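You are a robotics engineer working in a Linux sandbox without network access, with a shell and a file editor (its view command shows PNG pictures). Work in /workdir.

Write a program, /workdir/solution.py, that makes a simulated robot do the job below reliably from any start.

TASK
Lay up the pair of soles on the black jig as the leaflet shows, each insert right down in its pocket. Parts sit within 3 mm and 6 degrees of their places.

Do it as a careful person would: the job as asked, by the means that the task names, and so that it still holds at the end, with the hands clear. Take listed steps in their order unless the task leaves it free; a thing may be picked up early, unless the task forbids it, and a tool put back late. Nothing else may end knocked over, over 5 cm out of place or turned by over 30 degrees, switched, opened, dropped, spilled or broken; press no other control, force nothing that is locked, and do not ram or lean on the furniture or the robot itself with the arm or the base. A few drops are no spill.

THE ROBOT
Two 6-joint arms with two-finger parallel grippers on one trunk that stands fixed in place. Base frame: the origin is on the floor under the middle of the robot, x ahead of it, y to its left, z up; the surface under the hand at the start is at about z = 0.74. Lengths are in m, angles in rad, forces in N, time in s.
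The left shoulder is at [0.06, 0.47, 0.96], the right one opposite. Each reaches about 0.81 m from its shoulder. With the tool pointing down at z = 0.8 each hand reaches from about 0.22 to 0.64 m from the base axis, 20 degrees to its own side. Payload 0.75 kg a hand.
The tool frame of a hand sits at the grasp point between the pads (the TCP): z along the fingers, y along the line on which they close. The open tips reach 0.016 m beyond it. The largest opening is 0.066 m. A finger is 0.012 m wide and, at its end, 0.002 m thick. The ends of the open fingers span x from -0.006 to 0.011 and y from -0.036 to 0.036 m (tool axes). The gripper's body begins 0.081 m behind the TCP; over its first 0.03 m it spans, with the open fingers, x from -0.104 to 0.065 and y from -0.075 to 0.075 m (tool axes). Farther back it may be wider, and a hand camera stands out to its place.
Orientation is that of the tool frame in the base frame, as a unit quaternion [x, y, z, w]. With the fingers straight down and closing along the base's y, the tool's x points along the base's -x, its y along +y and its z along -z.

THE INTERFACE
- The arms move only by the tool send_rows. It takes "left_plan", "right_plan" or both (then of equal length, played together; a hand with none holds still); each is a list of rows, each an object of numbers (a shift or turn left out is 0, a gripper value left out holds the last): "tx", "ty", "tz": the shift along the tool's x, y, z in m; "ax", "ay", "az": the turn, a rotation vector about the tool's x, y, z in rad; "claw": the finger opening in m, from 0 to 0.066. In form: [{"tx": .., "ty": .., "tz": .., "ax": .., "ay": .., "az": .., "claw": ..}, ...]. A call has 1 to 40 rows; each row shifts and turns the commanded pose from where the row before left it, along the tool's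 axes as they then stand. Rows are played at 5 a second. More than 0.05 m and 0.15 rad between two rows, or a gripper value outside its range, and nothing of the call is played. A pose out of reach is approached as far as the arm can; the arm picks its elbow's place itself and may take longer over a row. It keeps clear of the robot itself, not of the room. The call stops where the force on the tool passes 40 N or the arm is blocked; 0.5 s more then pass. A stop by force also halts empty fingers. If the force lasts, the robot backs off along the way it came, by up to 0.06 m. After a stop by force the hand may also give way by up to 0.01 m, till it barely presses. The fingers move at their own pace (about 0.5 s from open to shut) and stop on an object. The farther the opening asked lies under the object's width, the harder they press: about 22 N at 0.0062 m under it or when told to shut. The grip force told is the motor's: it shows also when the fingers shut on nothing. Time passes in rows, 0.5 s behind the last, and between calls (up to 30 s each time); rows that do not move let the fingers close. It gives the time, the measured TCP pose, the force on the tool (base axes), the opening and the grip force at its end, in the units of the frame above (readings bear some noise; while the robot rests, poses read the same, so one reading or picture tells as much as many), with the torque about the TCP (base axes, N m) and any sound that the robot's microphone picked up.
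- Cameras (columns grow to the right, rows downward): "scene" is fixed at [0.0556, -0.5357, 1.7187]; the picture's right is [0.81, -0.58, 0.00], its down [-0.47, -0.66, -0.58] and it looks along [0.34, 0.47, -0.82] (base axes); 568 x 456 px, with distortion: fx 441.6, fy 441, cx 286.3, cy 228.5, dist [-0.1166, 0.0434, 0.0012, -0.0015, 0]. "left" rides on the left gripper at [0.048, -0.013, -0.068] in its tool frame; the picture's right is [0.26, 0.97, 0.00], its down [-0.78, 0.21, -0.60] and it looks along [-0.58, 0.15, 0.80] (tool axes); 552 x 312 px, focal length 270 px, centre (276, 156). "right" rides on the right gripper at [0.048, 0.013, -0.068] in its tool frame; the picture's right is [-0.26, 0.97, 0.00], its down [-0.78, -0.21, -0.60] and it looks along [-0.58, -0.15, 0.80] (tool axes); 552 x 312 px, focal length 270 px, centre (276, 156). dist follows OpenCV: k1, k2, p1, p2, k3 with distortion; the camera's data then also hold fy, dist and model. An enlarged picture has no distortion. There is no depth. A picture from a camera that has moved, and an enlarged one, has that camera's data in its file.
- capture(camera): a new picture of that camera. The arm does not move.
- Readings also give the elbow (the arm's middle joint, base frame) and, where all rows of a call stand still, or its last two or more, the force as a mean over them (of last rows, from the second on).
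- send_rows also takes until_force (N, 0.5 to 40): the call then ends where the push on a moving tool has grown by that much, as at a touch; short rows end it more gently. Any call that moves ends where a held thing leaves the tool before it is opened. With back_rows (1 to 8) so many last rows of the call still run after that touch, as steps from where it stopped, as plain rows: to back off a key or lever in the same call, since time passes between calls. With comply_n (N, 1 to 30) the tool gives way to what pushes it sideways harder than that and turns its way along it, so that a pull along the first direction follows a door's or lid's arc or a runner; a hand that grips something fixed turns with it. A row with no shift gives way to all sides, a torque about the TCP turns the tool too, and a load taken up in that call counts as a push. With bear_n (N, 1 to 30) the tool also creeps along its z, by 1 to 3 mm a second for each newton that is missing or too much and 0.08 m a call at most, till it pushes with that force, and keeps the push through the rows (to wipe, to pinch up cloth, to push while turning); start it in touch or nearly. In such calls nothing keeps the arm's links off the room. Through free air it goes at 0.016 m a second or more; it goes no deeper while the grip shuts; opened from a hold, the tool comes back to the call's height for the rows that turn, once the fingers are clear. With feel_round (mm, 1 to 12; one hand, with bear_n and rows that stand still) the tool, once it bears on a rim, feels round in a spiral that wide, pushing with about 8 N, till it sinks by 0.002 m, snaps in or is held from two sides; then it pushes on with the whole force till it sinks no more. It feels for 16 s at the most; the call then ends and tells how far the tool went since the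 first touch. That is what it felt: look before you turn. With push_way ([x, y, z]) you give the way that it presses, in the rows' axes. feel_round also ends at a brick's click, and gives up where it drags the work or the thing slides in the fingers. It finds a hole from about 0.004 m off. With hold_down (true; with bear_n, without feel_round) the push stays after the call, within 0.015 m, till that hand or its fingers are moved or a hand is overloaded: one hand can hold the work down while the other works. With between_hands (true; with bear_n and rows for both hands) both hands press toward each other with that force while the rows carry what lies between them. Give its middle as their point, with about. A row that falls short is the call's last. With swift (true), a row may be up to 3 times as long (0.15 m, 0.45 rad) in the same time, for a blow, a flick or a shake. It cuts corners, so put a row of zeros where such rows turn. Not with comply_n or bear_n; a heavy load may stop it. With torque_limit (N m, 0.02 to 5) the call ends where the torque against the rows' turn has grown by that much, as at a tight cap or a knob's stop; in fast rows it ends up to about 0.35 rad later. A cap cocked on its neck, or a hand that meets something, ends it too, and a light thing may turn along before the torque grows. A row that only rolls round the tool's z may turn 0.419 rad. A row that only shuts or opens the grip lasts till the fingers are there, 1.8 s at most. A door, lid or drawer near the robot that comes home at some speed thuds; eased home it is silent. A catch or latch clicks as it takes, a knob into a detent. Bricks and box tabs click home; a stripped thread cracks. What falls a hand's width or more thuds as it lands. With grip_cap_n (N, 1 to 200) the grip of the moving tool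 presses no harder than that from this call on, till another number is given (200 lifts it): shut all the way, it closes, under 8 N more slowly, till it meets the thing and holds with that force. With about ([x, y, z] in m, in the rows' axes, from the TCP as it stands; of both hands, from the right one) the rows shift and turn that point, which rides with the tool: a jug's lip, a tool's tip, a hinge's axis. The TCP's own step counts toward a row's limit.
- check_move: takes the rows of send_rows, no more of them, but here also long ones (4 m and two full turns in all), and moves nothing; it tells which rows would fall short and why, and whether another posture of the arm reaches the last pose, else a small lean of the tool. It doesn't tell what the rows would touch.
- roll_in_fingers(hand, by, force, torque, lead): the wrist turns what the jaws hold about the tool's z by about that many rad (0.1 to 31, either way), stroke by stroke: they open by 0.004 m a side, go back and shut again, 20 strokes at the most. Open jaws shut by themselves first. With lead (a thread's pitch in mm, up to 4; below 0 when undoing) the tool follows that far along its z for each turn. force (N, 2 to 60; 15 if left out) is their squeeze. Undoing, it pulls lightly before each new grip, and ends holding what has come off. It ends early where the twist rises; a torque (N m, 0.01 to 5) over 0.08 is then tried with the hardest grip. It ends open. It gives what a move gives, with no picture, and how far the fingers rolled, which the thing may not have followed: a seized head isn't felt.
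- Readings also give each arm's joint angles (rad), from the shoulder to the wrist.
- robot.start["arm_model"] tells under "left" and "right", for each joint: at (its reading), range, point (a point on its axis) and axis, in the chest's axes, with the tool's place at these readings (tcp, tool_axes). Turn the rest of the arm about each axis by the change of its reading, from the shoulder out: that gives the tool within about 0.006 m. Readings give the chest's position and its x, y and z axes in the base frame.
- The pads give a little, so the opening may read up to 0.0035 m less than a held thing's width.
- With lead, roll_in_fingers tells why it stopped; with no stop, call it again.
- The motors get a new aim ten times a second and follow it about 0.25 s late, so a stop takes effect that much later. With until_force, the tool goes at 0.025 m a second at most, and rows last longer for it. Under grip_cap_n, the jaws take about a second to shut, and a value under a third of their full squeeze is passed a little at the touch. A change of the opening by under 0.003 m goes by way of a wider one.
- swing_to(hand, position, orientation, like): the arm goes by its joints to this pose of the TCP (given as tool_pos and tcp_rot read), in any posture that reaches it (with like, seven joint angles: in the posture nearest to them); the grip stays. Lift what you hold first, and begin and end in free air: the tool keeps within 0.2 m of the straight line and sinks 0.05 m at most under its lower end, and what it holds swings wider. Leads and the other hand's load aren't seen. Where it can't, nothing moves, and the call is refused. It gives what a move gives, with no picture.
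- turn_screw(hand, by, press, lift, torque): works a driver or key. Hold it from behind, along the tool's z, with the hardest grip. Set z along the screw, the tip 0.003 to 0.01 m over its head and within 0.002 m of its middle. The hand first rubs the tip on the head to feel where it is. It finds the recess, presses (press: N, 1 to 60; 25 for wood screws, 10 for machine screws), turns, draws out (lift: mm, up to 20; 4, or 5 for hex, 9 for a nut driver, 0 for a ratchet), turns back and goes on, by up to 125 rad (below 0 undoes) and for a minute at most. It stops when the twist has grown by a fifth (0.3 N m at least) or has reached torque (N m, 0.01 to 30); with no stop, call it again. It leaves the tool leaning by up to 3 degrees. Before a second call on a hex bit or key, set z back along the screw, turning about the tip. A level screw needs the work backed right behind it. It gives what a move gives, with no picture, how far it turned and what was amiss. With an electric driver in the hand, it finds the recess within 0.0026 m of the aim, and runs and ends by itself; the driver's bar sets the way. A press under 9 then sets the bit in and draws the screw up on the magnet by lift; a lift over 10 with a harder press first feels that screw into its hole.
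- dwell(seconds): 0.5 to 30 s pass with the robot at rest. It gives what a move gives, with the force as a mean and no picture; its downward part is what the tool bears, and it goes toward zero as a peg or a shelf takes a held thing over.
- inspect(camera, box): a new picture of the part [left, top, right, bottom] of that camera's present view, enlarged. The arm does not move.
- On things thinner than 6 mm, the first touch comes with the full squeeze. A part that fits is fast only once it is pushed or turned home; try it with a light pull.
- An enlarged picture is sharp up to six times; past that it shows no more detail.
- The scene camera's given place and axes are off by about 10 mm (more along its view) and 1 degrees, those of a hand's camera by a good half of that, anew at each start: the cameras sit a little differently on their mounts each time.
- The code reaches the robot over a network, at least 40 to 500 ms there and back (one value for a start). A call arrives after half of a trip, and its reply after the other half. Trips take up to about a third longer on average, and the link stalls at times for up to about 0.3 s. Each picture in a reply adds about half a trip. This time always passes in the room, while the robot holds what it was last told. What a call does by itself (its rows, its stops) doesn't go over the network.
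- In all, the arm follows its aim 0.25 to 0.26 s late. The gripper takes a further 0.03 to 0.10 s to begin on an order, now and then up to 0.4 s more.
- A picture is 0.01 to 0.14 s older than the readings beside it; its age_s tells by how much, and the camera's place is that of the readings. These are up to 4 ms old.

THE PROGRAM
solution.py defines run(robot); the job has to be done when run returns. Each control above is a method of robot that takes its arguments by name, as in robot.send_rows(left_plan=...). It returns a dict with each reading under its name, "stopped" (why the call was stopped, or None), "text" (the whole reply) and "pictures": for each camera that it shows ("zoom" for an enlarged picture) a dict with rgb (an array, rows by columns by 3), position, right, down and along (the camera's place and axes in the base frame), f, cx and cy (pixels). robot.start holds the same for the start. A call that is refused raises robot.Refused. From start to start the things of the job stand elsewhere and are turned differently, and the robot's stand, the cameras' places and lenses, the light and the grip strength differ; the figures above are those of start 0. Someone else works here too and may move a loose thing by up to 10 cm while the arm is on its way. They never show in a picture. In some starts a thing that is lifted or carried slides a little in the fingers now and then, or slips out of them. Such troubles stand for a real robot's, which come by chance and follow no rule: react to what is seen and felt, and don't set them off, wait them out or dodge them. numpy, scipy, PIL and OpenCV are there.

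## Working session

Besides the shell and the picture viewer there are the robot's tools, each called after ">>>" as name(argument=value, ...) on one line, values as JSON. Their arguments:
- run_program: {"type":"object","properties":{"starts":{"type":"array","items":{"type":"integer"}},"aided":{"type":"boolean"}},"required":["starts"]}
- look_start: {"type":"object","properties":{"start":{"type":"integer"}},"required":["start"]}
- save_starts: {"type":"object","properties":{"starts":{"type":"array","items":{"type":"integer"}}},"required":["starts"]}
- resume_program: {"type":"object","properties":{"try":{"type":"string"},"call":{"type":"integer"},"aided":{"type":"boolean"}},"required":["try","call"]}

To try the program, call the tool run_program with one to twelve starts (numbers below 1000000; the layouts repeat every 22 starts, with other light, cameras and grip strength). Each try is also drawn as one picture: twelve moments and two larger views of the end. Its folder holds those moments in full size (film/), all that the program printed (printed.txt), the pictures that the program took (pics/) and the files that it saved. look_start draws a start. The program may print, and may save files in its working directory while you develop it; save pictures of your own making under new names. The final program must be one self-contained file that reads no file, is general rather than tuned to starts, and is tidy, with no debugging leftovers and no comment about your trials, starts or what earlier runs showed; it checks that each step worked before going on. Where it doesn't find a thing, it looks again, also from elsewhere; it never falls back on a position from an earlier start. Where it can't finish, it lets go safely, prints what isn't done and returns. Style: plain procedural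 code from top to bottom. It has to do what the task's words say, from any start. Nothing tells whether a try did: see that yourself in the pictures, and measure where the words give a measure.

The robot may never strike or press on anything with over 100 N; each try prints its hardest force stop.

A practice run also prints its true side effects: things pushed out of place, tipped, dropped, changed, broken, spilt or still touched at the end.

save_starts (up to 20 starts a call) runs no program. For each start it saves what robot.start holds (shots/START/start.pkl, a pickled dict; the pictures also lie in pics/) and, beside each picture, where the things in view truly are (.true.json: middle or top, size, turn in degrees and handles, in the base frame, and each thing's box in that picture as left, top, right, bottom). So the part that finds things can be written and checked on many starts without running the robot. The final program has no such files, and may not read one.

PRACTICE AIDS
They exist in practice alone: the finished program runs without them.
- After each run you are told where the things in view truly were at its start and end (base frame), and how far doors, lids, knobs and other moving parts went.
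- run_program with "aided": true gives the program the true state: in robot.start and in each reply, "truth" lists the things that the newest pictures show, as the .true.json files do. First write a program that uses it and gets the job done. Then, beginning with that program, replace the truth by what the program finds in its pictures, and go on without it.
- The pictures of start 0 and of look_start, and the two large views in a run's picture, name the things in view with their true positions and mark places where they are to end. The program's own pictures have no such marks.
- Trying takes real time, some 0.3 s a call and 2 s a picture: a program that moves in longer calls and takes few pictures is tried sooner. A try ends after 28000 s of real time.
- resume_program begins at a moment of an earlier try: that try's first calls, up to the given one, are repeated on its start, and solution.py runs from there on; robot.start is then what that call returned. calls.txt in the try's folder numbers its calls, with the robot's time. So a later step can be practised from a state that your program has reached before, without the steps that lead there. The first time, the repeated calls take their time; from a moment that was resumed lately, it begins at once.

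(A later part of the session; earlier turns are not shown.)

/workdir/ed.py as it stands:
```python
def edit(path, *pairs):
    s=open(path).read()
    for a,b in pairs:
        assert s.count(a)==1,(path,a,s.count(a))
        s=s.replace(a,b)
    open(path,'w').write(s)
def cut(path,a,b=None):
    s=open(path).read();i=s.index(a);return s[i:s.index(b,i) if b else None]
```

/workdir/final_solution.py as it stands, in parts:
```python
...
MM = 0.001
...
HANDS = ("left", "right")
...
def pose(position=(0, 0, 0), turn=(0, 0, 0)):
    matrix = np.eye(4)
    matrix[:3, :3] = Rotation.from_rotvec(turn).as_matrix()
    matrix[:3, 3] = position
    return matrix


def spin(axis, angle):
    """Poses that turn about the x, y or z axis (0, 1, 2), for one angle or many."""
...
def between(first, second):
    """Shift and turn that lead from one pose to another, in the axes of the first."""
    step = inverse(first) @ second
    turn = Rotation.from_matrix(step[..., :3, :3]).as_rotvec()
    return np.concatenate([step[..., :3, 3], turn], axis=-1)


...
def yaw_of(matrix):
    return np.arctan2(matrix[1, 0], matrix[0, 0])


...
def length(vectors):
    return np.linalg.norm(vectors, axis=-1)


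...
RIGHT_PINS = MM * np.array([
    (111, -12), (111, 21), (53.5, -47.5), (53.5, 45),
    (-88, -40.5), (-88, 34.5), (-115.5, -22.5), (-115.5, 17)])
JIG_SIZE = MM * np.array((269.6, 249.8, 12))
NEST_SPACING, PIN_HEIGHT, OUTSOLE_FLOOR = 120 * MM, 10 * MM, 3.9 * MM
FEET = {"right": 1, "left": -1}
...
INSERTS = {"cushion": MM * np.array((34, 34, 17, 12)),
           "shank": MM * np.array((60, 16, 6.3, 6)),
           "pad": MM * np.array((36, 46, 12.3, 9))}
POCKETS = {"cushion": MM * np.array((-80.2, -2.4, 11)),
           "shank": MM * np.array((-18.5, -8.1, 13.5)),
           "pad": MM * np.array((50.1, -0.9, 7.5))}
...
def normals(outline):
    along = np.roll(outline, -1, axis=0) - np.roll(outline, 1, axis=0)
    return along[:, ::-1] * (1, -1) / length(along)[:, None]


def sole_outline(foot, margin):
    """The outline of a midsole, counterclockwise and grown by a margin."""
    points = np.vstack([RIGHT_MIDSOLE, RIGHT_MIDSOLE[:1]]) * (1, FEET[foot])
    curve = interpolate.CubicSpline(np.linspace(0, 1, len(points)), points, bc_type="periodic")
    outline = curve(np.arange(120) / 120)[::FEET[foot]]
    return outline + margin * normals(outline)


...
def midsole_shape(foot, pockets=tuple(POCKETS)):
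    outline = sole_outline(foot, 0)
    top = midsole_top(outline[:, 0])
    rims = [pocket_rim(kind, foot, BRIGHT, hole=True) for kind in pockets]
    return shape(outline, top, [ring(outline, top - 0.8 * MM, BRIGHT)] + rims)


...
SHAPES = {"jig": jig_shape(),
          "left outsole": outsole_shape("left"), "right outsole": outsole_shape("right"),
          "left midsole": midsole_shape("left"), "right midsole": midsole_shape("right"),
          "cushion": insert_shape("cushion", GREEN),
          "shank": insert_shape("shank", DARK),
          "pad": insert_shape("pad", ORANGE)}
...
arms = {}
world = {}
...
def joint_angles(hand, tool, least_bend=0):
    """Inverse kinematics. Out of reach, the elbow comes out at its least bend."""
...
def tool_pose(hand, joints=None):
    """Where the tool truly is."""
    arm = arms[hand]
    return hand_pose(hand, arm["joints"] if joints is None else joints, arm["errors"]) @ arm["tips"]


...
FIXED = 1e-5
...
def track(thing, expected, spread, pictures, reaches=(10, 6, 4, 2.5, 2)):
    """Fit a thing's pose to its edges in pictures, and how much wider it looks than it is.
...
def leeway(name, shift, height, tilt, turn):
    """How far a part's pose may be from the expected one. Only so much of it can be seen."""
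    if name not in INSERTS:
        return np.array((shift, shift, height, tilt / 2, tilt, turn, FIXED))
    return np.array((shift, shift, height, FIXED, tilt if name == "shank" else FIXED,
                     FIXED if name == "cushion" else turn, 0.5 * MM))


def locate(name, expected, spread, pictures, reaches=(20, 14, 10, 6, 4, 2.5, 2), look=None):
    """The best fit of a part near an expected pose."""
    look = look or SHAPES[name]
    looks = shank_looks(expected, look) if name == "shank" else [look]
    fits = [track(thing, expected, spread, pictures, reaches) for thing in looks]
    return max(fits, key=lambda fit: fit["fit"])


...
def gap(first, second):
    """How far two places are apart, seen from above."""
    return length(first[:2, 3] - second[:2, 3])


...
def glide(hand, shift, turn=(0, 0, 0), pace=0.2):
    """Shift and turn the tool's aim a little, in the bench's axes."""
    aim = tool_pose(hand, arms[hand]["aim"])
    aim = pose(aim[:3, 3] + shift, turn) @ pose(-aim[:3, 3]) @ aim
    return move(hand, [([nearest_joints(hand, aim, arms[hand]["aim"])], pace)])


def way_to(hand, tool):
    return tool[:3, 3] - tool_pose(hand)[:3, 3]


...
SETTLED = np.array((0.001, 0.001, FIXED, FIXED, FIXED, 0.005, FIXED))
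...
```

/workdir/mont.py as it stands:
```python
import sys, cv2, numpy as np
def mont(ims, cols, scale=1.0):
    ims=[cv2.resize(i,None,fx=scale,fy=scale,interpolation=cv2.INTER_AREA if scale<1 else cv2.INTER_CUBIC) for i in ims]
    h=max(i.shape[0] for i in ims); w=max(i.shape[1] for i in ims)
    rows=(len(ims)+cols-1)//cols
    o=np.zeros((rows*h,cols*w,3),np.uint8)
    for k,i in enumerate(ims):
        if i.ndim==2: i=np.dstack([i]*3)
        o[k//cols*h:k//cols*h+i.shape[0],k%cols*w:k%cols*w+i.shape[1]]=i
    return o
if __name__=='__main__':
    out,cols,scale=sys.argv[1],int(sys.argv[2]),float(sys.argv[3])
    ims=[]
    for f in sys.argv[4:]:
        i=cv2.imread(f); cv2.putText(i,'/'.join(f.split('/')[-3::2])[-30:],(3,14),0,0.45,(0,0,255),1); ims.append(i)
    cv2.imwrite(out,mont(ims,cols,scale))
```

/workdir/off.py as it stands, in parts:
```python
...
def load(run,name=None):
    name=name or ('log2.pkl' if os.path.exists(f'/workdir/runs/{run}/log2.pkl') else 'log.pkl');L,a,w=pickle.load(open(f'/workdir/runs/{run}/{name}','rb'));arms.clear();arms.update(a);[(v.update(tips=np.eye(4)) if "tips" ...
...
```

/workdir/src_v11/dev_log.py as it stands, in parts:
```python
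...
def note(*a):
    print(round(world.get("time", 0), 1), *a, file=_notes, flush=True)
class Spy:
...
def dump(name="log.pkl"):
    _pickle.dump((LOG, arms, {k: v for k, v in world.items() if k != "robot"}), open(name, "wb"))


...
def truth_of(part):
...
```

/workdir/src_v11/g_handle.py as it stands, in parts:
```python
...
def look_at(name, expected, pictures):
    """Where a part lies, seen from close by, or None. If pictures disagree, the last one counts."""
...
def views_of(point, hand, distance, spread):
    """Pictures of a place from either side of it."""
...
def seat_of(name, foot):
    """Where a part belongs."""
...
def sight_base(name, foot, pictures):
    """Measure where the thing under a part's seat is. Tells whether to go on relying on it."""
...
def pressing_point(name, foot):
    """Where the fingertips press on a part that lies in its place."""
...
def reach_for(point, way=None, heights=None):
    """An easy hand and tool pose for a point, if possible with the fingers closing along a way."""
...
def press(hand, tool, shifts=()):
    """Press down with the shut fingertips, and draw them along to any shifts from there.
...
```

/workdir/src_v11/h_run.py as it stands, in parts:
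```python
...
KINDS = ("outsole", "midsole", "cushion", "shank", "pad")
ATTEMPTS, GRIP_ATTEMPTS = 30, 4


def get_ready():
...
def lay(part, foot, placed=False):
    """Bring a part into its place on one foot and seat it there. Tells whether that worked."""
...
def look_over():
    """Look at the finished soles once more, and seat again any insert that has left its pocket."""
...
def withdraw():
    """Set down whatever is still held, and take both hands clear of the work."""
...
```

```bash
cd /workdir; cat > t71.py <<'EOF'
from off import *
NAMES={"cushion": "heel cushion", "shank": "arch shank", "pad": "forefoot pad"}
E={}
for s in (111,112,115,117,119,120,122,125,126,127,128,129):
    L=load(f'044_start{s}')
    jx=round((world['jig'][0,3]-.032)/.05)*.05+.032; jy=round(world['jig'][1,3]/.05)*.05
    print(s,world['jig'][:2,3],round(yaw_of(world['jig']),4),1e3*between(world['jig'],world['board']['pose'])[[0,1,5]])
    for foot,side in FEET.items():
        P=[p for p in L[-4:] if p['hand']==foot]
        T=[t for p in P for t in p['truth']]
        laid=[(SHAPES[q['name']],q['pose']) for q in world['laid'].values()]
        jf=track(SHAPES['jig'],world['jig'],SETTLED,[dict(p,covers=laid) for p in P],(8,5,3,2))
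        for lab,jig in (('cal',world['jig']),('seen',jf['pose'])):
            nest=jig@pose((0,-side*NEST_SPACING/2,JIG_SIZE[2]+OUTSOLE_FLOOR))
            mf=track(midsole_shape(foot,()),world['laid']['midsole',foot]['pose'],2*SETTLED,P,(8,5,3,2))
            o=between(nest,mf['pose'])
            t=[t for t in T if t['name']==foot+'-foot midsole'][0]
            tr=np.array(t['centre'][:2])-(jx,jy-side*.06)
            E.setdefault((lab,'mid',foot),[]).append(o[:2]-tr)
            line=f"  {foot:5} {lab:4} jigfit {jf['fit']:.2f} {jf['seen']:.2f} mid {mf['fit']:.2f} {np.round(o[[0,1,5]]*1e3,1)} tr {np.round(tr*1e3)}"
            for k in INSERTS:
                seat=nest@pose(POCKETS[k]*(1,side,1))
                f=locate(k,mf['pose']@pose(POCKETS[k]*(1,side,1)),leeway(k,.002,FIXED,FIXED,.03),P,(6,4,3,2))
                o=between(seat,f['pose'])[:2]
                t=min([t for t in T if t['name']==NAMES[k]],key=lambda t:abs(t['centre'][1]-jy+side*.06))
                tr=np.array(t['centre'][:2])-(jx,jy-side*.06)-POCKETS[k][:2]*(1,side)
                E.setdefault((lab,k,foot),[]).append(o-tr)
                line+=f" | {k[0]} {np.round(o*1e3,1)} tr {np.round(tr*1e3,1)}"
            if lab=='seen': print(line)
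for k,v in sorted(E.items()): print(k,np.round(np.mean(v,0)*1e3,2),np.round(np.std(v,0)*1e3,2))
EOF
python t71.py
```

```text
111 [ 0.4799 -0.0423] 0.0173 [ 0.1241 -0.137   0.0394]
  right seen jigfit 0.95 0.20 mid 0.99 [-0.1  1.1  4.8] tr [-1.  0.] | c [0.4 1. ] tr [0.2 0.4] | s [-0.5  1.2] tr [-0.5  2.1] | p [-0.5  1.7] tr [-1.1  1.9]
  left  seen jigfit 1.00 0.19 mid 1.00 [ 1.7  0.  -5.2] tr [0. 0.] | c [2.5 0.5] tr [ 1.2 -0.4] | s [ 1.5 -0.1] tr [ 1.5 -0.1] | p [1.6 0.3] tr [0.9 0.1]
112 [ 0.5338 -0.0465] 0.0078 [ 0.1488 -0.5986 -1.1753]
  right seen jigfit 0.96 0.17 mid 0.99 [ 0.8  0.  -8. ] tr [ 0. -1.] | c [1.4 1.3] tr [0.2 1.4] | s [0.3 0.4] tr [0.5 0.1] | p [-0.1 -0.5] tr [-1.1 -1.1]
  left  seen jigfit 1.00 0.22 mid 0.92 [ 1.1  1.6 -6.9] tr [0. 2.] | c [1.4 2.1] tr [0.2 1.6] | s [0.8 1.6] tr [0.5 1.9] | p [0.9 1.3] tr [0.9 1.1]
115 [ 0.484  -0.0481] 0.0021 [-0.1434  0.0531 -0.0098]
  right seen jigfit 0.92 0.20 mid 0.99 [ 0.  -0.  -6.2] tr [-1. -1.] | c [0.3 0.6] tr [-0.8  0.4] | s [-0.5  0.2] tr [-0.5  0.1] | p [-0.9 -0.6] tr [-2.1 -1.1]
  left  seen jigfit 1.00 0.19 mid 0.97 [-0.   0.6 -6.2] tr [-1.  1.] | c [0.9 0.9] tr [0.2 0.6] | s [-0.   0.5] tr [-0.5  0.9] | p [-0.4  0.7] tr [-1.1  0.1]
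117 [ 0.5299 -0.0522] -0.0049 [-0.1341  0.2973  3.5325]
  right seen jigfit 0.88 0.18 mid 0.98 [-0.9 -0.1 10.4] tr [-2. -1.] | c [-0.2 -0.3] tr [-0.8 -0.6] | s [-1.1 -0.2] tr [-1.5 -0.9] | p [-1.5  0.3] tr [-2.1 -0.1]
  left  seen jigfit 1.00 0.15 mid 1.00 [ 0.6  0.6 -2.9] tr [0. 1.] | c [1.1 1.1] tr [0.2 0.6] | s [0.2 0.5] tr [0.5 0.9] | p [-0.1  0.2] tr [-0.1 -0.9]
119 [ 0.5302 -0.0469] 0.003 [0.061  0.4565 2.2412]
  right seen jigfit 0.87 0.19 mid 1.00 [ 1.5 -0.2  4.9] tr [ 0. -1.] | c [ 2.2 -0.5] tr [ 1.2 -0.6] | s [ 1.2 -0.3] tr [ 0.5 -0.9] | p [ 1.4 -0. ] tr [ 0.9 -0.1]
  left  seen jigfit 1.00 0.18 mid 0.99 [ 0.3 -1.1 -1. ] tr [-1. -1.] | c [ 0.9 -1.3] tr [ 0.2 -2.4] | s [ 0.1 -1.3] tr [-0.5 -2.1] | p [ 0.3 -1.4] tr [-0.1 -1.9]
120 [ 0.4724 -0.0489] -0.0012 [0.5815 0.0729 2.7643]
  right seen jigfit 0.91 0.17 mid 0.98 [0.1 0.4 0.5] tr [-1.  0.] | c [0.2 1. ] tr [-0.8  0.4] | s [-0.4  0.7] tr [-0.5  0.1] | p [0.1 0.5] tr [-1.1  0.9]
  left  seen jigfit 1.00 0.18 mid 0.99 [-1.2 -1.2 -9.7] tr [-2. -1.] | c [-0.8 -0.1] tr [-1.8 -0.4] | s [-1.2 -1.2] tr [-1.5 -1.1] | p [-1.3 -2.1] tr [-2.1 -2.9]
122 [ 0.4762 -0.1008] -0.0059 [-1.0598  1.32    7.924 ]
  right seen jigfit 0.87 0.19 mid 0.99 [ 1.3  1.3 -0.9] tr [0. 0.] | c [1.7 1.7] tr [1.2 1.4] | s [1.1 1.5] tr [0.5 1.1] | p [1.5 1.8] tr [0.9 1.9]
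  left  seen jigfit 0.95 0.19 mid 0.93 [-1.1  0.   7.7] tr [-2.  1.] | c [-0. -1.] tr [-0.8 -1.4] | s [-1.3 -0.2] tr [-1.5 -1.1] | p [-1.6  0.2] tr [-1.1 -0.9]
125 [ 0.5336 -0.0501] -0.0013 [0.0907 0.4939 1.7432]
  right seen jigfit 0.89 0.17 mid 1.00 [ 1.7  1.  -3.4] tr [1. 0.] | c [1.9 1.4] tr [1.2 0.4] | s [1.5 1.2] tr [1.5 0.1] | p [1.7 1.2] tr [0.9 0.9]
  left  seen jigfit 1.00 0.19 mid 1.00 [-0.3 -0.5 11.9] tr [-1.  0.] | c [-0.2 -2.1] tr [-0.8 -2.4] | s [-0.7 -1. ] tr [-0.5 -1.1] | p [-0.7  0. ] tr [-1.1  0.1]
126 [ 0.4808 -0.1048] -0.0076 [-0.5021  0.2278 -1.1857]
  right seen jigfit 0.89 0.17 mid 0.99 [ 1.2  0.9 -1.7] tr [0. 0.] | c [1.8 1.1] tr [1.2 0.4] | s [0.8 1. ] tr [0.5 0.1] | p [0.6 0.8] tr [-0.1 -0.1]
  left  seen jigfit 1.00 0.19 mid 0.99 [-1.7  0.6 15.7] tr [-2.  1.] | c [-1.  -0.6] tr [-1.8 -0.4] | s [-1.6  0.1] tr [-1.5  0.9] | p [-1.1  1.4] tr [-2.1  1.1]
127 [ 0.4788 -0.044 ] 0.012 [ 0.3731 -0.7227 -1.312 ]
  right seen jigfit 0.91 0.17 mid 0.97 [ 0.5  0.7 -2.3] tr [0. 0.] | c [1.2 1.5] tr [0.2 1.4] | s [0.5 0.9] tr [-0.5  1.1] | p [0.4 0.8] tr [-1.1 -0.1]
  left  seen jigfit 1.00 0.19 mid 0.98 [ 0.5 -1.2  4.3] tr [ 0. -1.] | c [ 0.9 -1.6] tr [ 0.2 -2.4] | s [ 0.5 -1.4] tr [ 0.5 -2.1] | p [ 0.2 -1.5] tr [-1.1 -1.9]
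128 [ 0.4327 -0.0532] -0.0083 [0.2134 0.464  1.5669]
  right seen jigfit 0.91 0.17 mid 0.99 [1.4 1.  0.9] tr [-0.  0.] | c [1.4 1.2] tr [0.2 0.4] | s [0.8 1.1] tr [0.5 1.1] | p [0.8 1.1] tr [-0.1  0.9]
  left  seen jigfit 1.00 0.17 mid 0.99 [-0.7  1.1  8.5] tr [-1.  2.] | c [0.  0.2] tr [-0.8 -0.4] | s [-0.8  0.7] tr [-1.5  0.9] | p [-0.9  1.3] tr [-1.1  1.1]
129 [ 0.4745 -0.052 ] -0.0029 [-0.1581  0.6244  0.4583]
  right seen jigfit 0.91 0.17 mid 0.99 [ 0.9  0.3 -9.9] tr [ 0. -1.] | c [1.4 1.8] tr [0.2 1.4] | s [0.5 0.6] tr [0.5 0.1] | p [ 0.4 -0.3] tr [-1.1 -1.1]
  left  seen jigfit 0.98 0.18 mid 0.98 [-0.8  0.  -9.1] tr [-2.  1.] | c [-0.2  0.7] tr [-0.8  0.6] | s [-0.8  0.1] tr [-0.5 -0.1] | p [-1.3 -0.8] tr [-2.1 -0.9]
('cal', 'cushion', 'left') [0.82 0.39] [0.3  0.34]
('cal', 'cushion', 'right') [0.95 0.48] [0.31 0.3 ]
('cal', 'mid', 'left') [ 0.85 -0.48] [0.41 0.3 ]
('cal', 'mid', 'right') [1.12 1.01] [0.34 0.33]
('cal', 'pad', 'left') [0.47 0.46] [0.58 0.42]
('cal', 'pad', 'right') [1.02 0.4 ] [0.4 0.5]
('cal', 'shank', 'left') [0.12 0.02] [0.33 0.53]
('cal', 'shank', 'right') [0.36 0.4 ] [0.44 0.52]
('seen', 'cushion', 'left') [0.84 0.46] [0.21 0.34]
('seen', 'cushion', 'right') [0.86 0.41] [0.31 0.31]
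('seen', 'mid', 'left') [ 0.87 -0.45] [0.39 0.32]
('seen', 'mid', 'right') [1.04 0.94] [0.29 0.25]
('seen', 'pad', 'left') [0.48 0.45] [0.47 0.38]
('seen', 'pad', 'right') [0.93 0.33] [0.34 0.41]
('seen', 'shank', 'left') [0.14 0.05] [0.33 0.49]
('seen', 'shank', 'right') [0.27 0.33] [0.34 0.52]
```

```bash
cd /workdir; cat > t72.py <<'EOF'
from off import *
from scipy.optimize import linprog
o=sole_outline('right',3.6*MM); fine=interpolate.CubicSpline(np.arange(121),np.vstack([o,o[:1]]),bc_type='periodic')(np.arange(0,120,.05)); N=normals(fine)
i=spatial.KDTree(fine).query(RIGHT_PINS); print('pin gaps',np.round(i[0]*1e3-5,2)); i=i[1]
rows=lambda P,N: np.c_[N,P[:,0]*N[:,1]-P[:,1]*N[:,0]]
A=rows(fine[i],N[i]); m=sole_outline('right',0); B=rows(m,normals(m))
def reach(A,c,p,w): return -linprog(-np.r_[w,p[0]*w[1]-p[1]*w[0]],A,np.full(len(A),c),bounds=[(None,None)]*3).fun
for c in (1.0,1.2):
    print('clearance',c,'x range',reach(A,c,(0,0),(1,0)),reach(A,c,(0,0),(-1,0)),'y',reach(A,c,(0,0),(0,1)))
    for k,p in list(POCKETS.items())+[('mid',np.zeros(3))]:
        v=[reach(A,c,p,w)+reach(B,.5,p,w)+.5*(k!='mid') for w in spin(2,np.arange(72)*np.pi/36)[:,:2,0]]
        print('  ',k,round(max(v),2),round(min(v),2))
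EOF
python t72.py
```

```text
pin gaps [-1.41 -1.87  1.38  0.13  1.68 -0.01  1.91  1.12]
clearance 1.0 x range 1.262089427192965 1.1810401613212047 y 1.0201876055017138
   cushion 3.02 2.0
   shank 2.67 2.02
   pad 2.86 2.02
   mid 2.0 1.51
clearance 1.2 x range 1.5145073126315582 1.4172481935854455 y 1.2242251266020565
   cushion 3.38 2.2
   shank 2.97 2.23
   pad 3.19 2.22
   mid 2.28 1.72
```

```bash
cd /workdir; cat src/x17.py; cat mk.sh final.py; sed -n '/^def lay_up/,/^def withdraw/p' src/h_run.py; sed -n '/^def press(/,/^def drag/p' src/g_handle.py; for s in 111 112 119 120 122 125; do grep CHECKPOINT runs/044_start$s/notes.txt | tail -1; done
```

```text
def resume(robot, path):
    spy = Spy(robot)
    a, w = _pickle.load(open(path, 'rb'))
    arms.update(a); world.update(w); world["robot"] = spy
    for hand in HANDS:
        tool = pose(robot.start[hand + "_tool_pos"], Rotation.from_quat(robot.start[hand + "_tcp_rot"]).as_rotvec())
        arms[hand]["joints"] = arms[hand]["aim"] = joint_angles(hand, tool)
        arms[hand]["width"] = robot.start[hand + "_width"]
    return spy
def run(robot):
    resume(robot, '/workdir/runs/036_start13/state129.pkl')
    try:
        for i in (5, 4, 6, 2, 0):
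            part = world["parts"][i]
            drag(part)
            note("FOUND", find(part), part["pose"] is not None and truth_of(part))
    finally:
        dump()
#!/bin/bash
cd /workdir/src; cat $(ls [a-c]_*.py) dev_log.py $(ls [d-h]_*.py | grep -v dev_) "$@" > ../solution.py; python -m py_compile ../solution.py && wc -l ../solution.py
import re,glob
src=''.join(open(f).read() for f in sorted(glob.glob('/workdir/src/[a-h]_*.py')) if 'dev_' not in f)
lines=[l for l in src.split('\n') if not re.match(r'\s*(note\(|checkpoint\(|world\["tag"\] =)',l)]
out='\n'.join(lines).rstrip()+'\n'
open('/workdir/final_solution.py','w').write(out)
compile(out,'final','exec');print(len(lines),'lines')
for i,l in enumerate(out.split('\n'),1):
    if len(l)>100: print(i,len(l),l)
def lay_up():
    """Clear the jig and lay the parts in the leaflet's order. Tells whether all went in."""
    if not all(set_aside(part) for part in lying_parts()[::-1]):
        return False
    for kind, (foot, side) in itertools.product(KINDS, FEET.items()):
        checkpoint(foot + " " + kind)
        free = [part for part in world["parts"] if part["name"] in (kind, f"{foot} {kind}")
                and not any(part is other for other in world["laid"].values())]
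        part = min(free, key=lambda each: 1 if each["pose"] is None else side * each["pose"][1, 3])
        if not lay(part, foot):
            return False
        world["laid"][kind, foot] = part
    return True


def look_over():
    """Look at the finished soles once more, and seat again any insert that has left its pocket."""
    for foot in FEET:
        world["tag"] = "over"
        pictures = views_of(world["laid"]["midsole", foot]["pose"][:3, 3], foot, 0.2, 0.03)
        for kind in INSERTS:
            seat = seat_of(kind, foot)
            seen = look_at(kind, seat, pictures) if pictures else seat
            note("  over", kind, foot, seen is not None and between(seat, seen) * 1000)
            if seen is None or gap(seen, seat) > 3 * MM:
                part = world["laid"].pop((kind, foot))
                if lay(part, foot, placed=True):
                    world["laid"][kind, foot] = part


def withdraw():
def press(hand, tool, shifts=()):
    """Press down with the shut fingertips, and draw them along to any shifts from there.

    Tells how high over this pose they came to rest."""
    travel(hand, on_slope(hand, tool, 0.055), claw=0)
    poise(hand, tool)
    for height in (0.014, 0.007):
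        glide(hand, way_to(hand, on_slope(hand, tool, height)))
    glide(hand, way_to(hand, raised(tool, -0.005)), pace=0.1)
    if way_to(hand, tool)[2] < -0.8 * MM:
        glide(hand, DOWN * 0.004, pace=0.1)
    note("  pressed", -way_to(hand, tool) * 1000, world["reply"][hand + "_ft_force"])
    height = -way_to(hand, tool)[2]
    for shift in shifts:
        glide(hand, (way_to(hand, tool) + shift) * (1, 1, 0), pace=0.1)
        note("  stroke", -way_to(hand, tool) * 1000, world["reply"][hand + "_ft_force"])
    rise(hand, 0.04)
    return height


def drag(part):
942.9 CHECKPOINT 538 left pad
905.0 CHECKPOINT 528 left pad
1204.3 CHECKPOINT 639 left pad
884.8 CHECKPOINT 484 left pad
960.8 CHECKPOINT 541 left pad
1229.4 CHECKPOINT 679 left pad
```

```bash
cd /workdir; cat > e10.py <<'EOF'
from ed import *
old=cut('src/h_run.py','def look_over():','def withdraw():') if False else None
s=open('src/h_run.py').read()
a,b=s.index('def look_over():'),s.index('def withdraw():')
new='''def look_over(foot):
    """Look at a finished sole once more, and seat again any insert that has left its pocket.

    Returns the shift that leads each of the other inserts to its exact place on the jig."""
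    side, midsole, shifts = FEET[foot], world["laid"]["midsole", foot], {}
    world["tag"] = "over"
    pictures = views_of(midsole["pose"][:3, 3], foot, 0.2, 0.03)
    for kind in INSERTS if pictures else ():
        sight_base(kind, foot, pictures)
        seat = seat_of(kind, foot)
        seen = look_at(kind, seat, pictures)
        if seen is not None and gap(seen, seat) < TOLERANCE:
            fit = locate(kind, seat, leeway(kind, MM, FIXED, FIXED, 0.03), pictures, (6, 4, 3, 2))
            place = world["jig"] @ pose((POCKETS[kind] - (0, NEST_SPACING / 2, 0)) * (1, side, 1))
            shifts[kind] = (place - fit["pose"])[:3, 3] * (1, 1, 0)
            note("  over", kind, foot, -shifts[kind] * 1000, truth_of(world["laid"][kind, foot]))
        else:
            note("  RESEAT", kind, foot)
            part = world["laid"].pop((kind, foot))
            if not lay(part, foot, placed=True):
                return {}
            world["laid"][kind, foot] = part
    return shifts


def true_up(foot):
    """Ease a sole back by an insert, where the play of pins, rim and pocket adds up to one side."""
    for tries_left in (3, 2, 1, 0):
        shifts = look_over(foot)
        kind = max(shifts, key=lambda each: length(shifts[each]), default=None)
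        if kind is None or length(shifts[kind]) < TOLERANCE * (0.75 if tries_left else 1):
            return
        if tries_left:
            note("TRUE UP", kind, foot, shifts[kind] * 1000)
            press(*reach_for(pressing_point(kind, foot)), [shifts[kind]] * 4)
    del world["laid"][kind, foot]


'''
open('src/h_run.py','w').write(s[:a]+new+s[b:])
edit('src/h_run.py',('''            look_over()
''','''            for foot in FEET:
                true_up(foot)
'''),('''ATTEMPTS, GRIP_ATTEMPTS = 30, 4
''','''ATTEMPTS, GRIP_ATTEMPTS = 30, 4
TOLERANCE = 3 * MM
'''))
edit('src/g_handle.py',('''    height = -way_to(hand, tool)[2]
    for shift in shifts:
        glide(hand, (way_to(hand, tool) + shift) * (1, 1, 0), pace=0.1)
        note("  stroke", -way_to(hand, tool) * 1000,''','''    height, touch = -way_to(hand, tool)[2], tool_pose(hand)
    for shift in shifts:
        glide(hand, (way_to(hand, touch) + shift) * (1, 1, 0), pace=0.1)
        note("  stroke", -way_to(hand, touch) * 1000,'''))
EOF
python e10.py
cat > src/x19.py <<'EOF'


def run(robot):
    import glob
    spy = Spy(robot)
    best = None
    for path in glob.glob('/workdir/runs/044_start*/'):
        t = float(open(path + 'calls.txt').read().split('\n')[-2].split()[1])
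        if best is None or abs(t - robot.start["time_s"]) < best[0]: best = abs(t - robot.start["time_s"]), path
    _, a, w = _pickle.load(open(best[1] + 'log.pkl', 'rb'))
    arms.update(a); world.update(w); world["robot"] = spy
    for hand in HANDS:
        tool = pose(robot.start[hand + "_tool_pos"], Rotation.from_quat(robot.start[hand + "_tcp_rot"]).as_rotvec())
        arms[hand]["joints"] = joint_angles(hand, tool)
    try:
        for foot in FEET:
            for n in range(4):
                shifts = look_over(foot)
                kind = max(shifts, key=lambda each: length(shifts[each]))
                if n < 3:
                    note("TRUE UP", kind, foot, shifts[kind] * 1000)
                    press(*reach_for(pressing_point(kind, foot)), [shifts[kind] * max(1, 2.3 * MM / length(shifts[kind]))] * 4)
    finally:
        withdraw()
        dump()
EOF
./mk.sh x19.py; tail -c 60 runs/044_start120/calls.txt | od -c | tail -3
```

```text
2119 ../solution.py
0000040   _   r   o   w   s  \n   5   3   6       9   8   9   .   4    
0000060   s       s   e   n   d   _   r   o   w   s  \n
0000074
```

>>> resume_program(try="044_start120", call=536, aided=true)

```text
start 120: the program ran to its end; ended at 1156 s after 98 calls; force stops 0; side effects: none; picture: runs/045_start120/film.png
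truly, at the start (base frame, m): left-foot outsole middle [0.484, 0.15, 0.749], turned -4.0 degrees; left-foot midsole middle [0.519, -0.235, 0.752], turned 0.0 degrees; heel cushion middle [0.296, 0.12, 0.746], turned 107.0 degrees; arch shank middle [0.454, 0.042, 0.755], turned -60.0 degrees; forefoot pad middle [0.36, -0.26, 0.744], turned 125.0 degrees; right-foot outsole middle [0.412, 0.363, 0.749], turned 175.0 degrees; right-foot midsole middle [0.463, -0.399, 0.752], turned 18.0 degrees; heel cushion middle [0.381, 0.261, 0.746], turned 122.0 degrees; arch shank middle [0.332, -0.101, 0.754], turned -42.0 degrees; forefoot pad middle [0.299, -0.176, 0.744], turned 156.0 degrees; shank rest middle [0.298, 0.01, 0.745], turned -90.0 degrees; shank rest middle [0.301, -0.069, 0.745], turned -101.0 degrees
truly, at the end (base frame, m): left-foot outsole middle [0.48, 0.01, 0.761], turned 0.0 degrees; left-foot midsole middle [0.481, 0.009, 0.768], turned 0.0 degrees; heel cushion middle [0.401, -0.113, 0.773], turned 13.0 degrees; arch shank middle [0.462, 0.017, 0.773], turned 0.0 degrees; forefoot pad middle [0.531, -0.111, 0.768], turned 0.0 degrees; right-foot outsole middle [0.481, -0.11, 0.761], turned 0.0 degrees; right-foot midsole middle [0.481, -0.111, 0.768], turned 0.0 degrees; heel cushion middle [0.401, 0.012, 0.773], turned 11.0 degrees; arch shank middle [0.463, -0.118, 0.773], turned -180.0 degrees; forefoot pad middle [0.531, 0.009, 0.768], turned 0.0 degrees; shank rest middle [0.301, -0.071, 0.745], turned -102.0 degrees; shank rest middle [0.298, 0.01, 0.745], turned -90.0 degrees
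```

```bash
cd /workdir; d=$(ls -d runs/* | tail -1); echo $d; cut -c1-150 $d/notes.txt | sed "s/, 'foot_top.*//; s/'centre': //"
```

```text
runs/045_start120
996.3   seat fit 0.99 seen 1.44 [ 0.962  -0.2883 -0.0006 -0.     -0.      0.0545]
996.3   look cushion 2 [(np.float64(1.0), np.float64(2.0), True), (np.float64(1.0), np.float64(2.0), True), (np.float64(1.0), np.float64(2.0), True)]
996.3   over cushion right [0.6481 1.0436 0.    ] {[0.401, -0.112, 0.773], 'yaw': 13.0, 'tilt': 0
996.3   seat fit 0.98 seen 1.44 [ 0.0467 -0.007  -0.0005 -0.     -0.      0.0572]
996.3   look shank 2 [(np.float64(1.0), np.float64(2.0), True), (np.float64(1.0), np.float64(2.0), True), (np.float64(1.0), np.float64(2.0), True)]
996.3   over shank right [0.1502 0.7058 0.    ] {[0.463, -0.118, 0.773], 'yaw': 180.0, 'tilt': 0
996.3   seat fit 0.98 seen 1.44 [ 0.0015 -0.0013 -0.0005 -0.     -0.     -0.0048]
996.3   look pad 2 [(np.float64(1.0), np.float64(1.38), True), (np.float64(1.0), np.float64(1.38), True)]
996.3   over pad right [0.2632 0.5344 0.    ] {[0.531, -0.11, 0.768], 'yaw': 0.0, 'tilt': 0
996.3 TRUE UP cushion right [-0.6481 -1.0436 -0.    ]
1006.0   pressed [ 0.9265  0.9744 -0.3407] [-1.4, -0.7, 11.2]
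1007.3   stroke [ 0.0427 -0.0172 -0.2535] [5.3, 6.2, 8.8]
1008.6   stroke [-0.1631 -0.03   -0.1852] [7.2, 9.1, 7.3]
1009.9   stroke [-1.3282 -1.1579 -0.1037] [8.1, 11.9, 6.0]
1011.2   stroke [-1.3966 -1.3528 -0.2161] [7.1, 9.4, 7.1]
1018.2   seat fit 0.97 seen 1.43 [-0.2995  0.066  -0.0006 -0.     -0.      3.6272]
1018.2   look cushion 2 [(np.float64(1.0), np.float64(2.0), True), (np.float64(1.0), np.float64(2.0), True), (np.float64(1.0), np.float64(2.0), True)]
1018.2   over cushion right [ 0.2588 -0.034   0.    ] {[0.4, -0.113, 0.773], 'yaw': 13.0, 'tilt': 0
1018.2   seat fit 0.97 seen 1.43 [ 0.0086  0.0171 -0.0006 -0.     -0.      0.6867]
1018.2   look shank 2 [(np.float64(1.0), np.float64(2.0), True), (np.float64(1.0), np.float64(2.0), True), (np.float64(1.0), np.float64(2.0), True)]
1018.2   over shank right [-0.1394  0.6711  0.    ] {[0.463, -0.118, 0.773], 'yaw': -180.0, 'tilt': 0
1018.2   seat fit 0.97 seen 1.43 [ 0.0141 -0.     -0.0006 -0.     -0.      0.1518]
1018.2   look pad 2 [(np.float64(1.0), np.float64(1.25), True), (np.float64(1.0), np.float64(1.25), True)]
1018.2   over pad right [-0.0005  0.7669  0.    ] {[0.531, -0.11, 0.768], 'yaw': 0.0, 'tilt': 0
1018.2 TRUE UP pad right [ 0.0005 -0.7669 -0.    ]
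1028.2   pressed [ 1.4944  0.8584 -0.1099] [0.6, 0.6, 8.5]
1029.5   stroke [ 0.1741  0.138  -0.3148] [4.0, 4.1, 9.7]
1030.7   stroke [ 0.1209  0.0071 -0.2567] [5.5, 6.7, 7.0]
1032.1   stroke [-0.2595 -0.2463 -0.164 ] [9.9, 10.5, 6.2]
1033.4   stroke [-0.5632 -0.6308  0.038 ] [9.2, 10.0, 6.4]
1040.2   seat fit 1.00 seen 1.45 [-0.1069 -0.1386 -0.0004 -0.     -0.     -2.1752]
1040.2   look cushion 2 [(np.float64(1.0), np.float64(2.0), True), (np.float64(1.0), np.float64(2.0), True), (np.float64(1.0), np.float64(2.0), True)]
1040.2   over cushion right [0.2028 0.0036 0.    ] {[0.4, -0.113, 0.773], 'yaw': 13.0, 'tilt': 0
1040.2   seat fit 1.00 seen 1.45 [-0.0222 -0.0075 -0.0004 -0.     -0.     -0.272 ]
1040.2   look shank 2 [(np.float64(1.0), np.float64(2.0), True), (np.float64(1.0), np.float64(2.0), True), (np.float64(1.0), np.float64(2.0), True)]
1040.2   over shank right [-0.2263  0.5937  0.    ] {[0.463, -0.118, 0.773], 'yaw': 180.0, 'tilt': 0
1040.2   seat fit 1.00 seen 1.45 [-0.0026 -0.0008 -0.0004 -0.     -0.     -0.0383]
1040.2   look pad 2 [(np.float64(1.0), np.float64(1.33), True), (np.float64(1.0), np.float64(1.33), True)]
1040.2   over pad right [-0.3584  0.3195  0.    ] {[0.53, -0.111, 0.768], 'yaw': 0.0, 'tilt': 0
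1040.2 TRUE UP shank right [ 0.2263 -0.5937 -0.    ]
1049.9   pressed [ 1.3669  0.794  -0.0149] [-1.6, -1.7, 11.7]
1051.2   stroke [ 0.1281  0.0106 -0.1437] [1.8, 3.1, 12.0]
1052.5   stroke [ 0.0371  0.0309 -0.1503] [3.8, 4.6, 12.4]
1053.8   stroke [ 0.0497 -0.1285 -0.0961] [2.7, 5.9, 10.6]
1055.2   stroke [ 0.0468 -0.091  -0.1051] [3.9, 7.3, 10.1]
1062.1   seat fit 0.99 seen 1.43 [ 0.2823  0.3188 -0.0005 -0.     -0.     -0.947 ]
1062.1   look cushion 2 [(np.float64(1.0), np.float64(2.0), True), (np.float64(1.0), np.float64(2.0), True), (np.float64(1.0), np.float64(2.0), True)]
1062.1   over cushion right [0.4557 0.4379 0.    ] {[0.401, -0.113, 0.773], 'yaw': 13.0, 'tilt': 0
1062.1   seat fit 0.99 seen 1.43 [ 0.0158  0.0014 -0.0005 -0.     -0.     -0.061 ]
1062.1   look shank 2 [(np.float64(1.0), np.float64(2.0), True), (np.float64(1.0), np.float64(2.0), True), (np.float64(1.0), np.float64(2.0), True)]
1062.1   over shank right [0.0822 0.8884 0.    ] {[0.463, -0.118, 0.773], 'yaw': -180.0, 'tilt': 0
1062.1   seat fit 0.99 seen 1.43 [ 0.0008 -0.     -0.0005 -0.     -0.     -0.0058]
1062.1   look pad 2 [(np.float64(1.0), np.float64(1.35), True), (np.float64(1.0), np.float64(1.35), True)]
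1062.1   over pad right [-0.1366  0.5729  0.    ] {[0.531, -0.111, 0.768], 'yaw': 0.0, 'tilt': 0
1078.2   seat fit 0.99 seen 1.27 [ 0.1588 -0.1984 -0.0004 -0.      0.      0.6142]
1078.2   look cushion 2 [(np.float64(1.0), np.float64(1.0), True), (np.float64(1.0), np.float64(1.0), True)]
1078.2   over cushion left [-0.6077 -0.395   0.    ] {[0.4, 0.012, 0.773], 'yaw': 11.0, 'tilt': 0
1078.2   seat fit 0.99 seen 1.27 [ 0.0116 -0.0044 -0.0003 -0.      0.     -0.0128]
1078.2   look shank 2 [(np.float64(1.0), np.float64(1.83), True), (np.float64(1.0), np.float64(1.83), True), (np.float64(1.0), np.float64(1.83), True)
1078.2   over shank left [-1.1259 -1.4549  0.    ] {[0.462, 0.017, 0.773], 'yaw': -1.0, 'tilt': 0
1078.2   seat fit 0.99 seen 1.27 [ 0.001  -0.0004 -0.0003 -0.      0.     -0.0056]
1078.2   look pad 2 [(np.float64(1.0), np.float64(1.65), True), (np.float64(1.0), np.float64(1.65), True), (np.float64(1.0), np.float64(1.65), True)]
1078.2   over pad left [-1.3496 -2.2903  0.    ] {[0.53, 0.008, 0.768], 'yaw': 0.0, 'tilt': 0
1078.2 TRUE UP pad left [ 1.3496  2.2903 -0.    ]
1087.9   pressed [ 1.0419 -1.3998  0.6595] [0.6, -1.6, 7.7]
1089.2   stroke [ 0.3659 -0.0397 -0.2118] [3.4, -2.5, 8.3]
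1090.5   stroke [ 0.5207  0.1157 -0.3242] [4.1, -4.6, 7.8]
1091.8   stroke [ 0.4778  0.3493 -0.4308] [12.9, -13.4, 5.7]
1093.0   stroke [ 0.4522  0.5346 -0.338 ] [11.5, -12.2, 6.4]
1100.2   seat fit 1.00 seen 1.20 [ 0.3097  0.2036 -0.0006 -0.     -0.      1.1455]
1100.2   look cushion 2 [(np.float64(1.0), np.float64(1.0), True), (np.float64(1.0), np.float64(1.0), True)]
1100.2   over cushion left [-0.4247 -0.5149  0.    ] {[0.4, 0.012, 0.773], 'yaw': 11.0, 'tilt': 0
1100.2   seat fit 1.00 seen 1.20 [ 0.0058  0.0028 -0.0006 -0.     -0.      0.1667]
1100.2   look shank 2 [(np.float64(1.0), np.float64(1.81), True), (np.float64(1.0), np.float64(1.81), True), (np.float64(1.0), np.float64(1.81), True)
1100.2   over shank left [-0.9525 -1.3036  0.    ] {[0.462, 0.017, 0.773], 'yaw': 0.0, 'tilt': 0
1100.2   seat fit 1.00 seen 1.20 [-0.0006  0.0001 -0.0006 -0.     -0.      0.0304]
1100.2   look pad 2 [(np.float64(0.98), np.float64(1.35), True), (np.float64(0.98), np.float64(1.35), True), (np.float64(0.98), np.float64(1.35), True
1100.2   over pad left [-1.26   -1.4893  0.    ] {[0.53, 0.009, 0.768], 'yaw': -1.0, 'tilt': 0
1100.2 TRUE UP pad left [ 1.26    1.4893 -0.    ]
1110.0   pressed [ 1.1107 -0.5785  0.7657] [-5.2, 5.6, 8.7]
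1111.3   stroke [ 0.0888 -0.1199 -0.1043] [-6.6, 5.0, 8.4]
1112.6   stroke [ 0.1906 -0.2148 -0.1058] [-9.0, 7.2, 8.7]
1113.9   stroke [ 0.268  -0.2299 -0.1143] [-4.7, 2.2, 7.6]
1115.2   stroke [ 0.3547 -0.1487 -0.1181] [-0.4, -2.5, 6.8]
1122.2   seat fit 0.99 seen 1.18 [ 0.1868  0.0791 -0.0005 -0.     -0.     -0.2883]
1122.2   look cushion 2 [(np.float64(1.0), np.float64(1.0), True), (np.float64(1.0), np.float64(1.0), True)]
1122.2   over cushion left [-0.1725 -0.244   0.    ] {[0.401, 0.012, 0.773], 'yaw': 11.0, 'tilt': 0
1122.2   seat fit 0.99 seen 1.18 [ 0.0198 -0.001  -0.0005 -0.     -0.     -0.1448]
1122.2   look shank 2 [(np.float64(1.0), np.float64(1.77), True), (np.float64(1.0), np.float64(1.77), True), (np.float64(1.0), np.float64(1.77), True)
1122.2   over shank left [-0.7285 -1.1828  0.    ] {[0.462, 0.017, 0.773], 'yaw': 0.0, 'tilt': 0
1122.2   seat fit 0.99 seen 1.18 [ 0.003  -0.0003 -0.0005 -0.     -0.     -0.0194]
1122.2   look pad 2 [(np.float64(0.97), np.float64(1.4), True), (np.float64(0.97), np.float64(1.4), True), (np.float64(0.97), np.float64(1.4), True)]
1122.2   over pad left [-0.8568 -1.8562  0.    ] {[0.531, 0.009, 0.768], 'yaw': 0.0, 'tilt': 0
1122.2 TRUE UP pad left [ 0.8568  1.8562 -0.    ]
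1132.0   pressed [ 1.3184 -1.0846  0.7627] [-1.2, 1.7, 6.2]
1133.3   stroke [ 0.0898  0.0092 -0.1053] [1.4, -2.0, 6.4]
1134.5   stroke [ 0.159   0.0744 -0.1146] [5.1, -5.6, 6.6]
1135.8   stroke [ 0.3094  0.1217 -0.428 ] [10.2, -9.3, 6.2]
1137.1   stroke [ 0.2869  0.2751 -0.3309] [12.8, -13.0, 5.1]
1143.8   seat fit 1.00 seen 1.18 [ 0.0608  0.127  -0.0004 -0.     -0.      1.0783]
1143.8   look cushion 2 [(np.float64(1.0), np.float64(1.0), True), (np.float64(1.0), np.float64(1.0), True)]
1143.8   over cushion left [-0.1561 -0.2364  0.    ] {[0.401, 0.012, 0.773], 'yaw': 11.0, 'tilt': 0
1143.8   seat fit 1.00 seen 1.18 [-0.0106  0.0023 -0.0004 -0.     -0.      0.19  ]
1143.8   look shank 2 [(np.float64(1.0), np.float64(1.81), True), (np.float64(1.0), np.float64(1.81), True), (np.float64(1.0), np.float64(1.81), True)
1143.8   over shank left [-0.4952 -1.0804  0.    ] {[0.462, 0.017, 0.773], 'yaw': 0.0, 'tilt': 0
1143.8   seat fit 1.00 seen 1.18 [-0.004   0.0013 -0.0004 -0.     -0.      0.0423]
1143.8   look pad 2 [(np.float64(1.0), np.float64(1.33), True), (np.float64(0.42), np.float64(1.35), True), (np.float64(1.0), np.float64(1.33), True)]
1143.8   over pad left [-0.5088 -1.4158  0.    ] {[0.531, 0.009, 0.768], 'yaw': 0.0, 'tilt': 0
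```

```bash
cd /workdir; sed -i 's/\[shifts\[kind\]\] \* 4)/[shifts[kind]] * 6)/' src/h_run.py; sed -i 's/))\] \* 4)/))] * 6)/' src/x19.py; grep -n "\* 6)" src/h_run.py src/x19.py; ./mk.sh x19.py
```

```text
src/h_run.py:189:            press(*reach_for(pressing_point(kind, foot)), [shifts[kind]] * 6)
src/x19.py:22:                    press(*reach_for(pressing_point(kind, foot)), [shifts[kind] * max(1, 2.3 * MM / length(shifts[kind]))] * 6)
2119 ../solution.py
```

>>> resume_program(try="044_start125", call=764, aided=true)

```text
start 125: the program ran to its end; ended at 1585 s after 110 calls; force stops 0; side effects: none; picture: runs/046_start125/film.png
truly, at the start (base frame, m): left-foot outsole middle [0.501, 0.152, 0.749], turned -6.0 degrees; left-foot midsole middle [0.546, -0.266, 0.752], turned 176.0 degrees; heel cushion middle [0.444, 0.398, 0.746], turned 24.0 degrees; arch shank middle [0.551, -0.168, 0.755], turned -93.0 degrees; forefoot pad middle [0.341, -0.195, 0.744], turned 162.0 degrees; right-foot outsole middle [0.507, 0.276, 0.749], turned -7.0 degrees; right-foot midsole middle [0.593, -0.46, 0.752], turned -140.0 degrees; heel cushion middle [0.34, 0.125, 0.746], turned 123.0 degrees; arch shank middle [0.414, -0.113, 0.755], turned 45.0 degrees; forefoot pad middle [0.375, -0.44, 0.744], turned -149.0 degrees; shank rest middle [0.348, -0.11, 0.745], turned -90.0 degrees; shank rest middle [0.348, 0.01, 0.745], turned -90.0 degrees; leaflet middle [0.813, -0.089, 0.873], turned -97.0 degrees
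truly, at the end (base frame, m): left-foot outsole middle [0.532, 0.01, 0.761], turned 0.0 degrees; left-foot midsole middle [0.531, 0.01, 0.768], turned 0.0 degrees; arch shank middle [0.512, 0.018, 0.773], turned -180.0 degrees; forefoot pad middle [0.581, 0.01, 0.768], turned -1.0 degrees; right-foot outsole middle [0.532, -0.11, 0.761], turned 0.0 degrees; right-foot midsole middle [0.531, -0.11, 0.768], turned 0.0 degrees; heel cushion middle [0.451, -0.112, 0.773], turned 78.0 degrees; arch shank middle [0.513, -0.118, 0.773], turned 0.0 degrees; forefoot pad middle [0.581, -0.111, 0.768], turned 0.0 degrees; shank rest middle [0.348, -0.11, 0.745], turned -90.0 degrees; shank rest middle [0.348, 0.01, 0.745], turned -90.0 degrees
```

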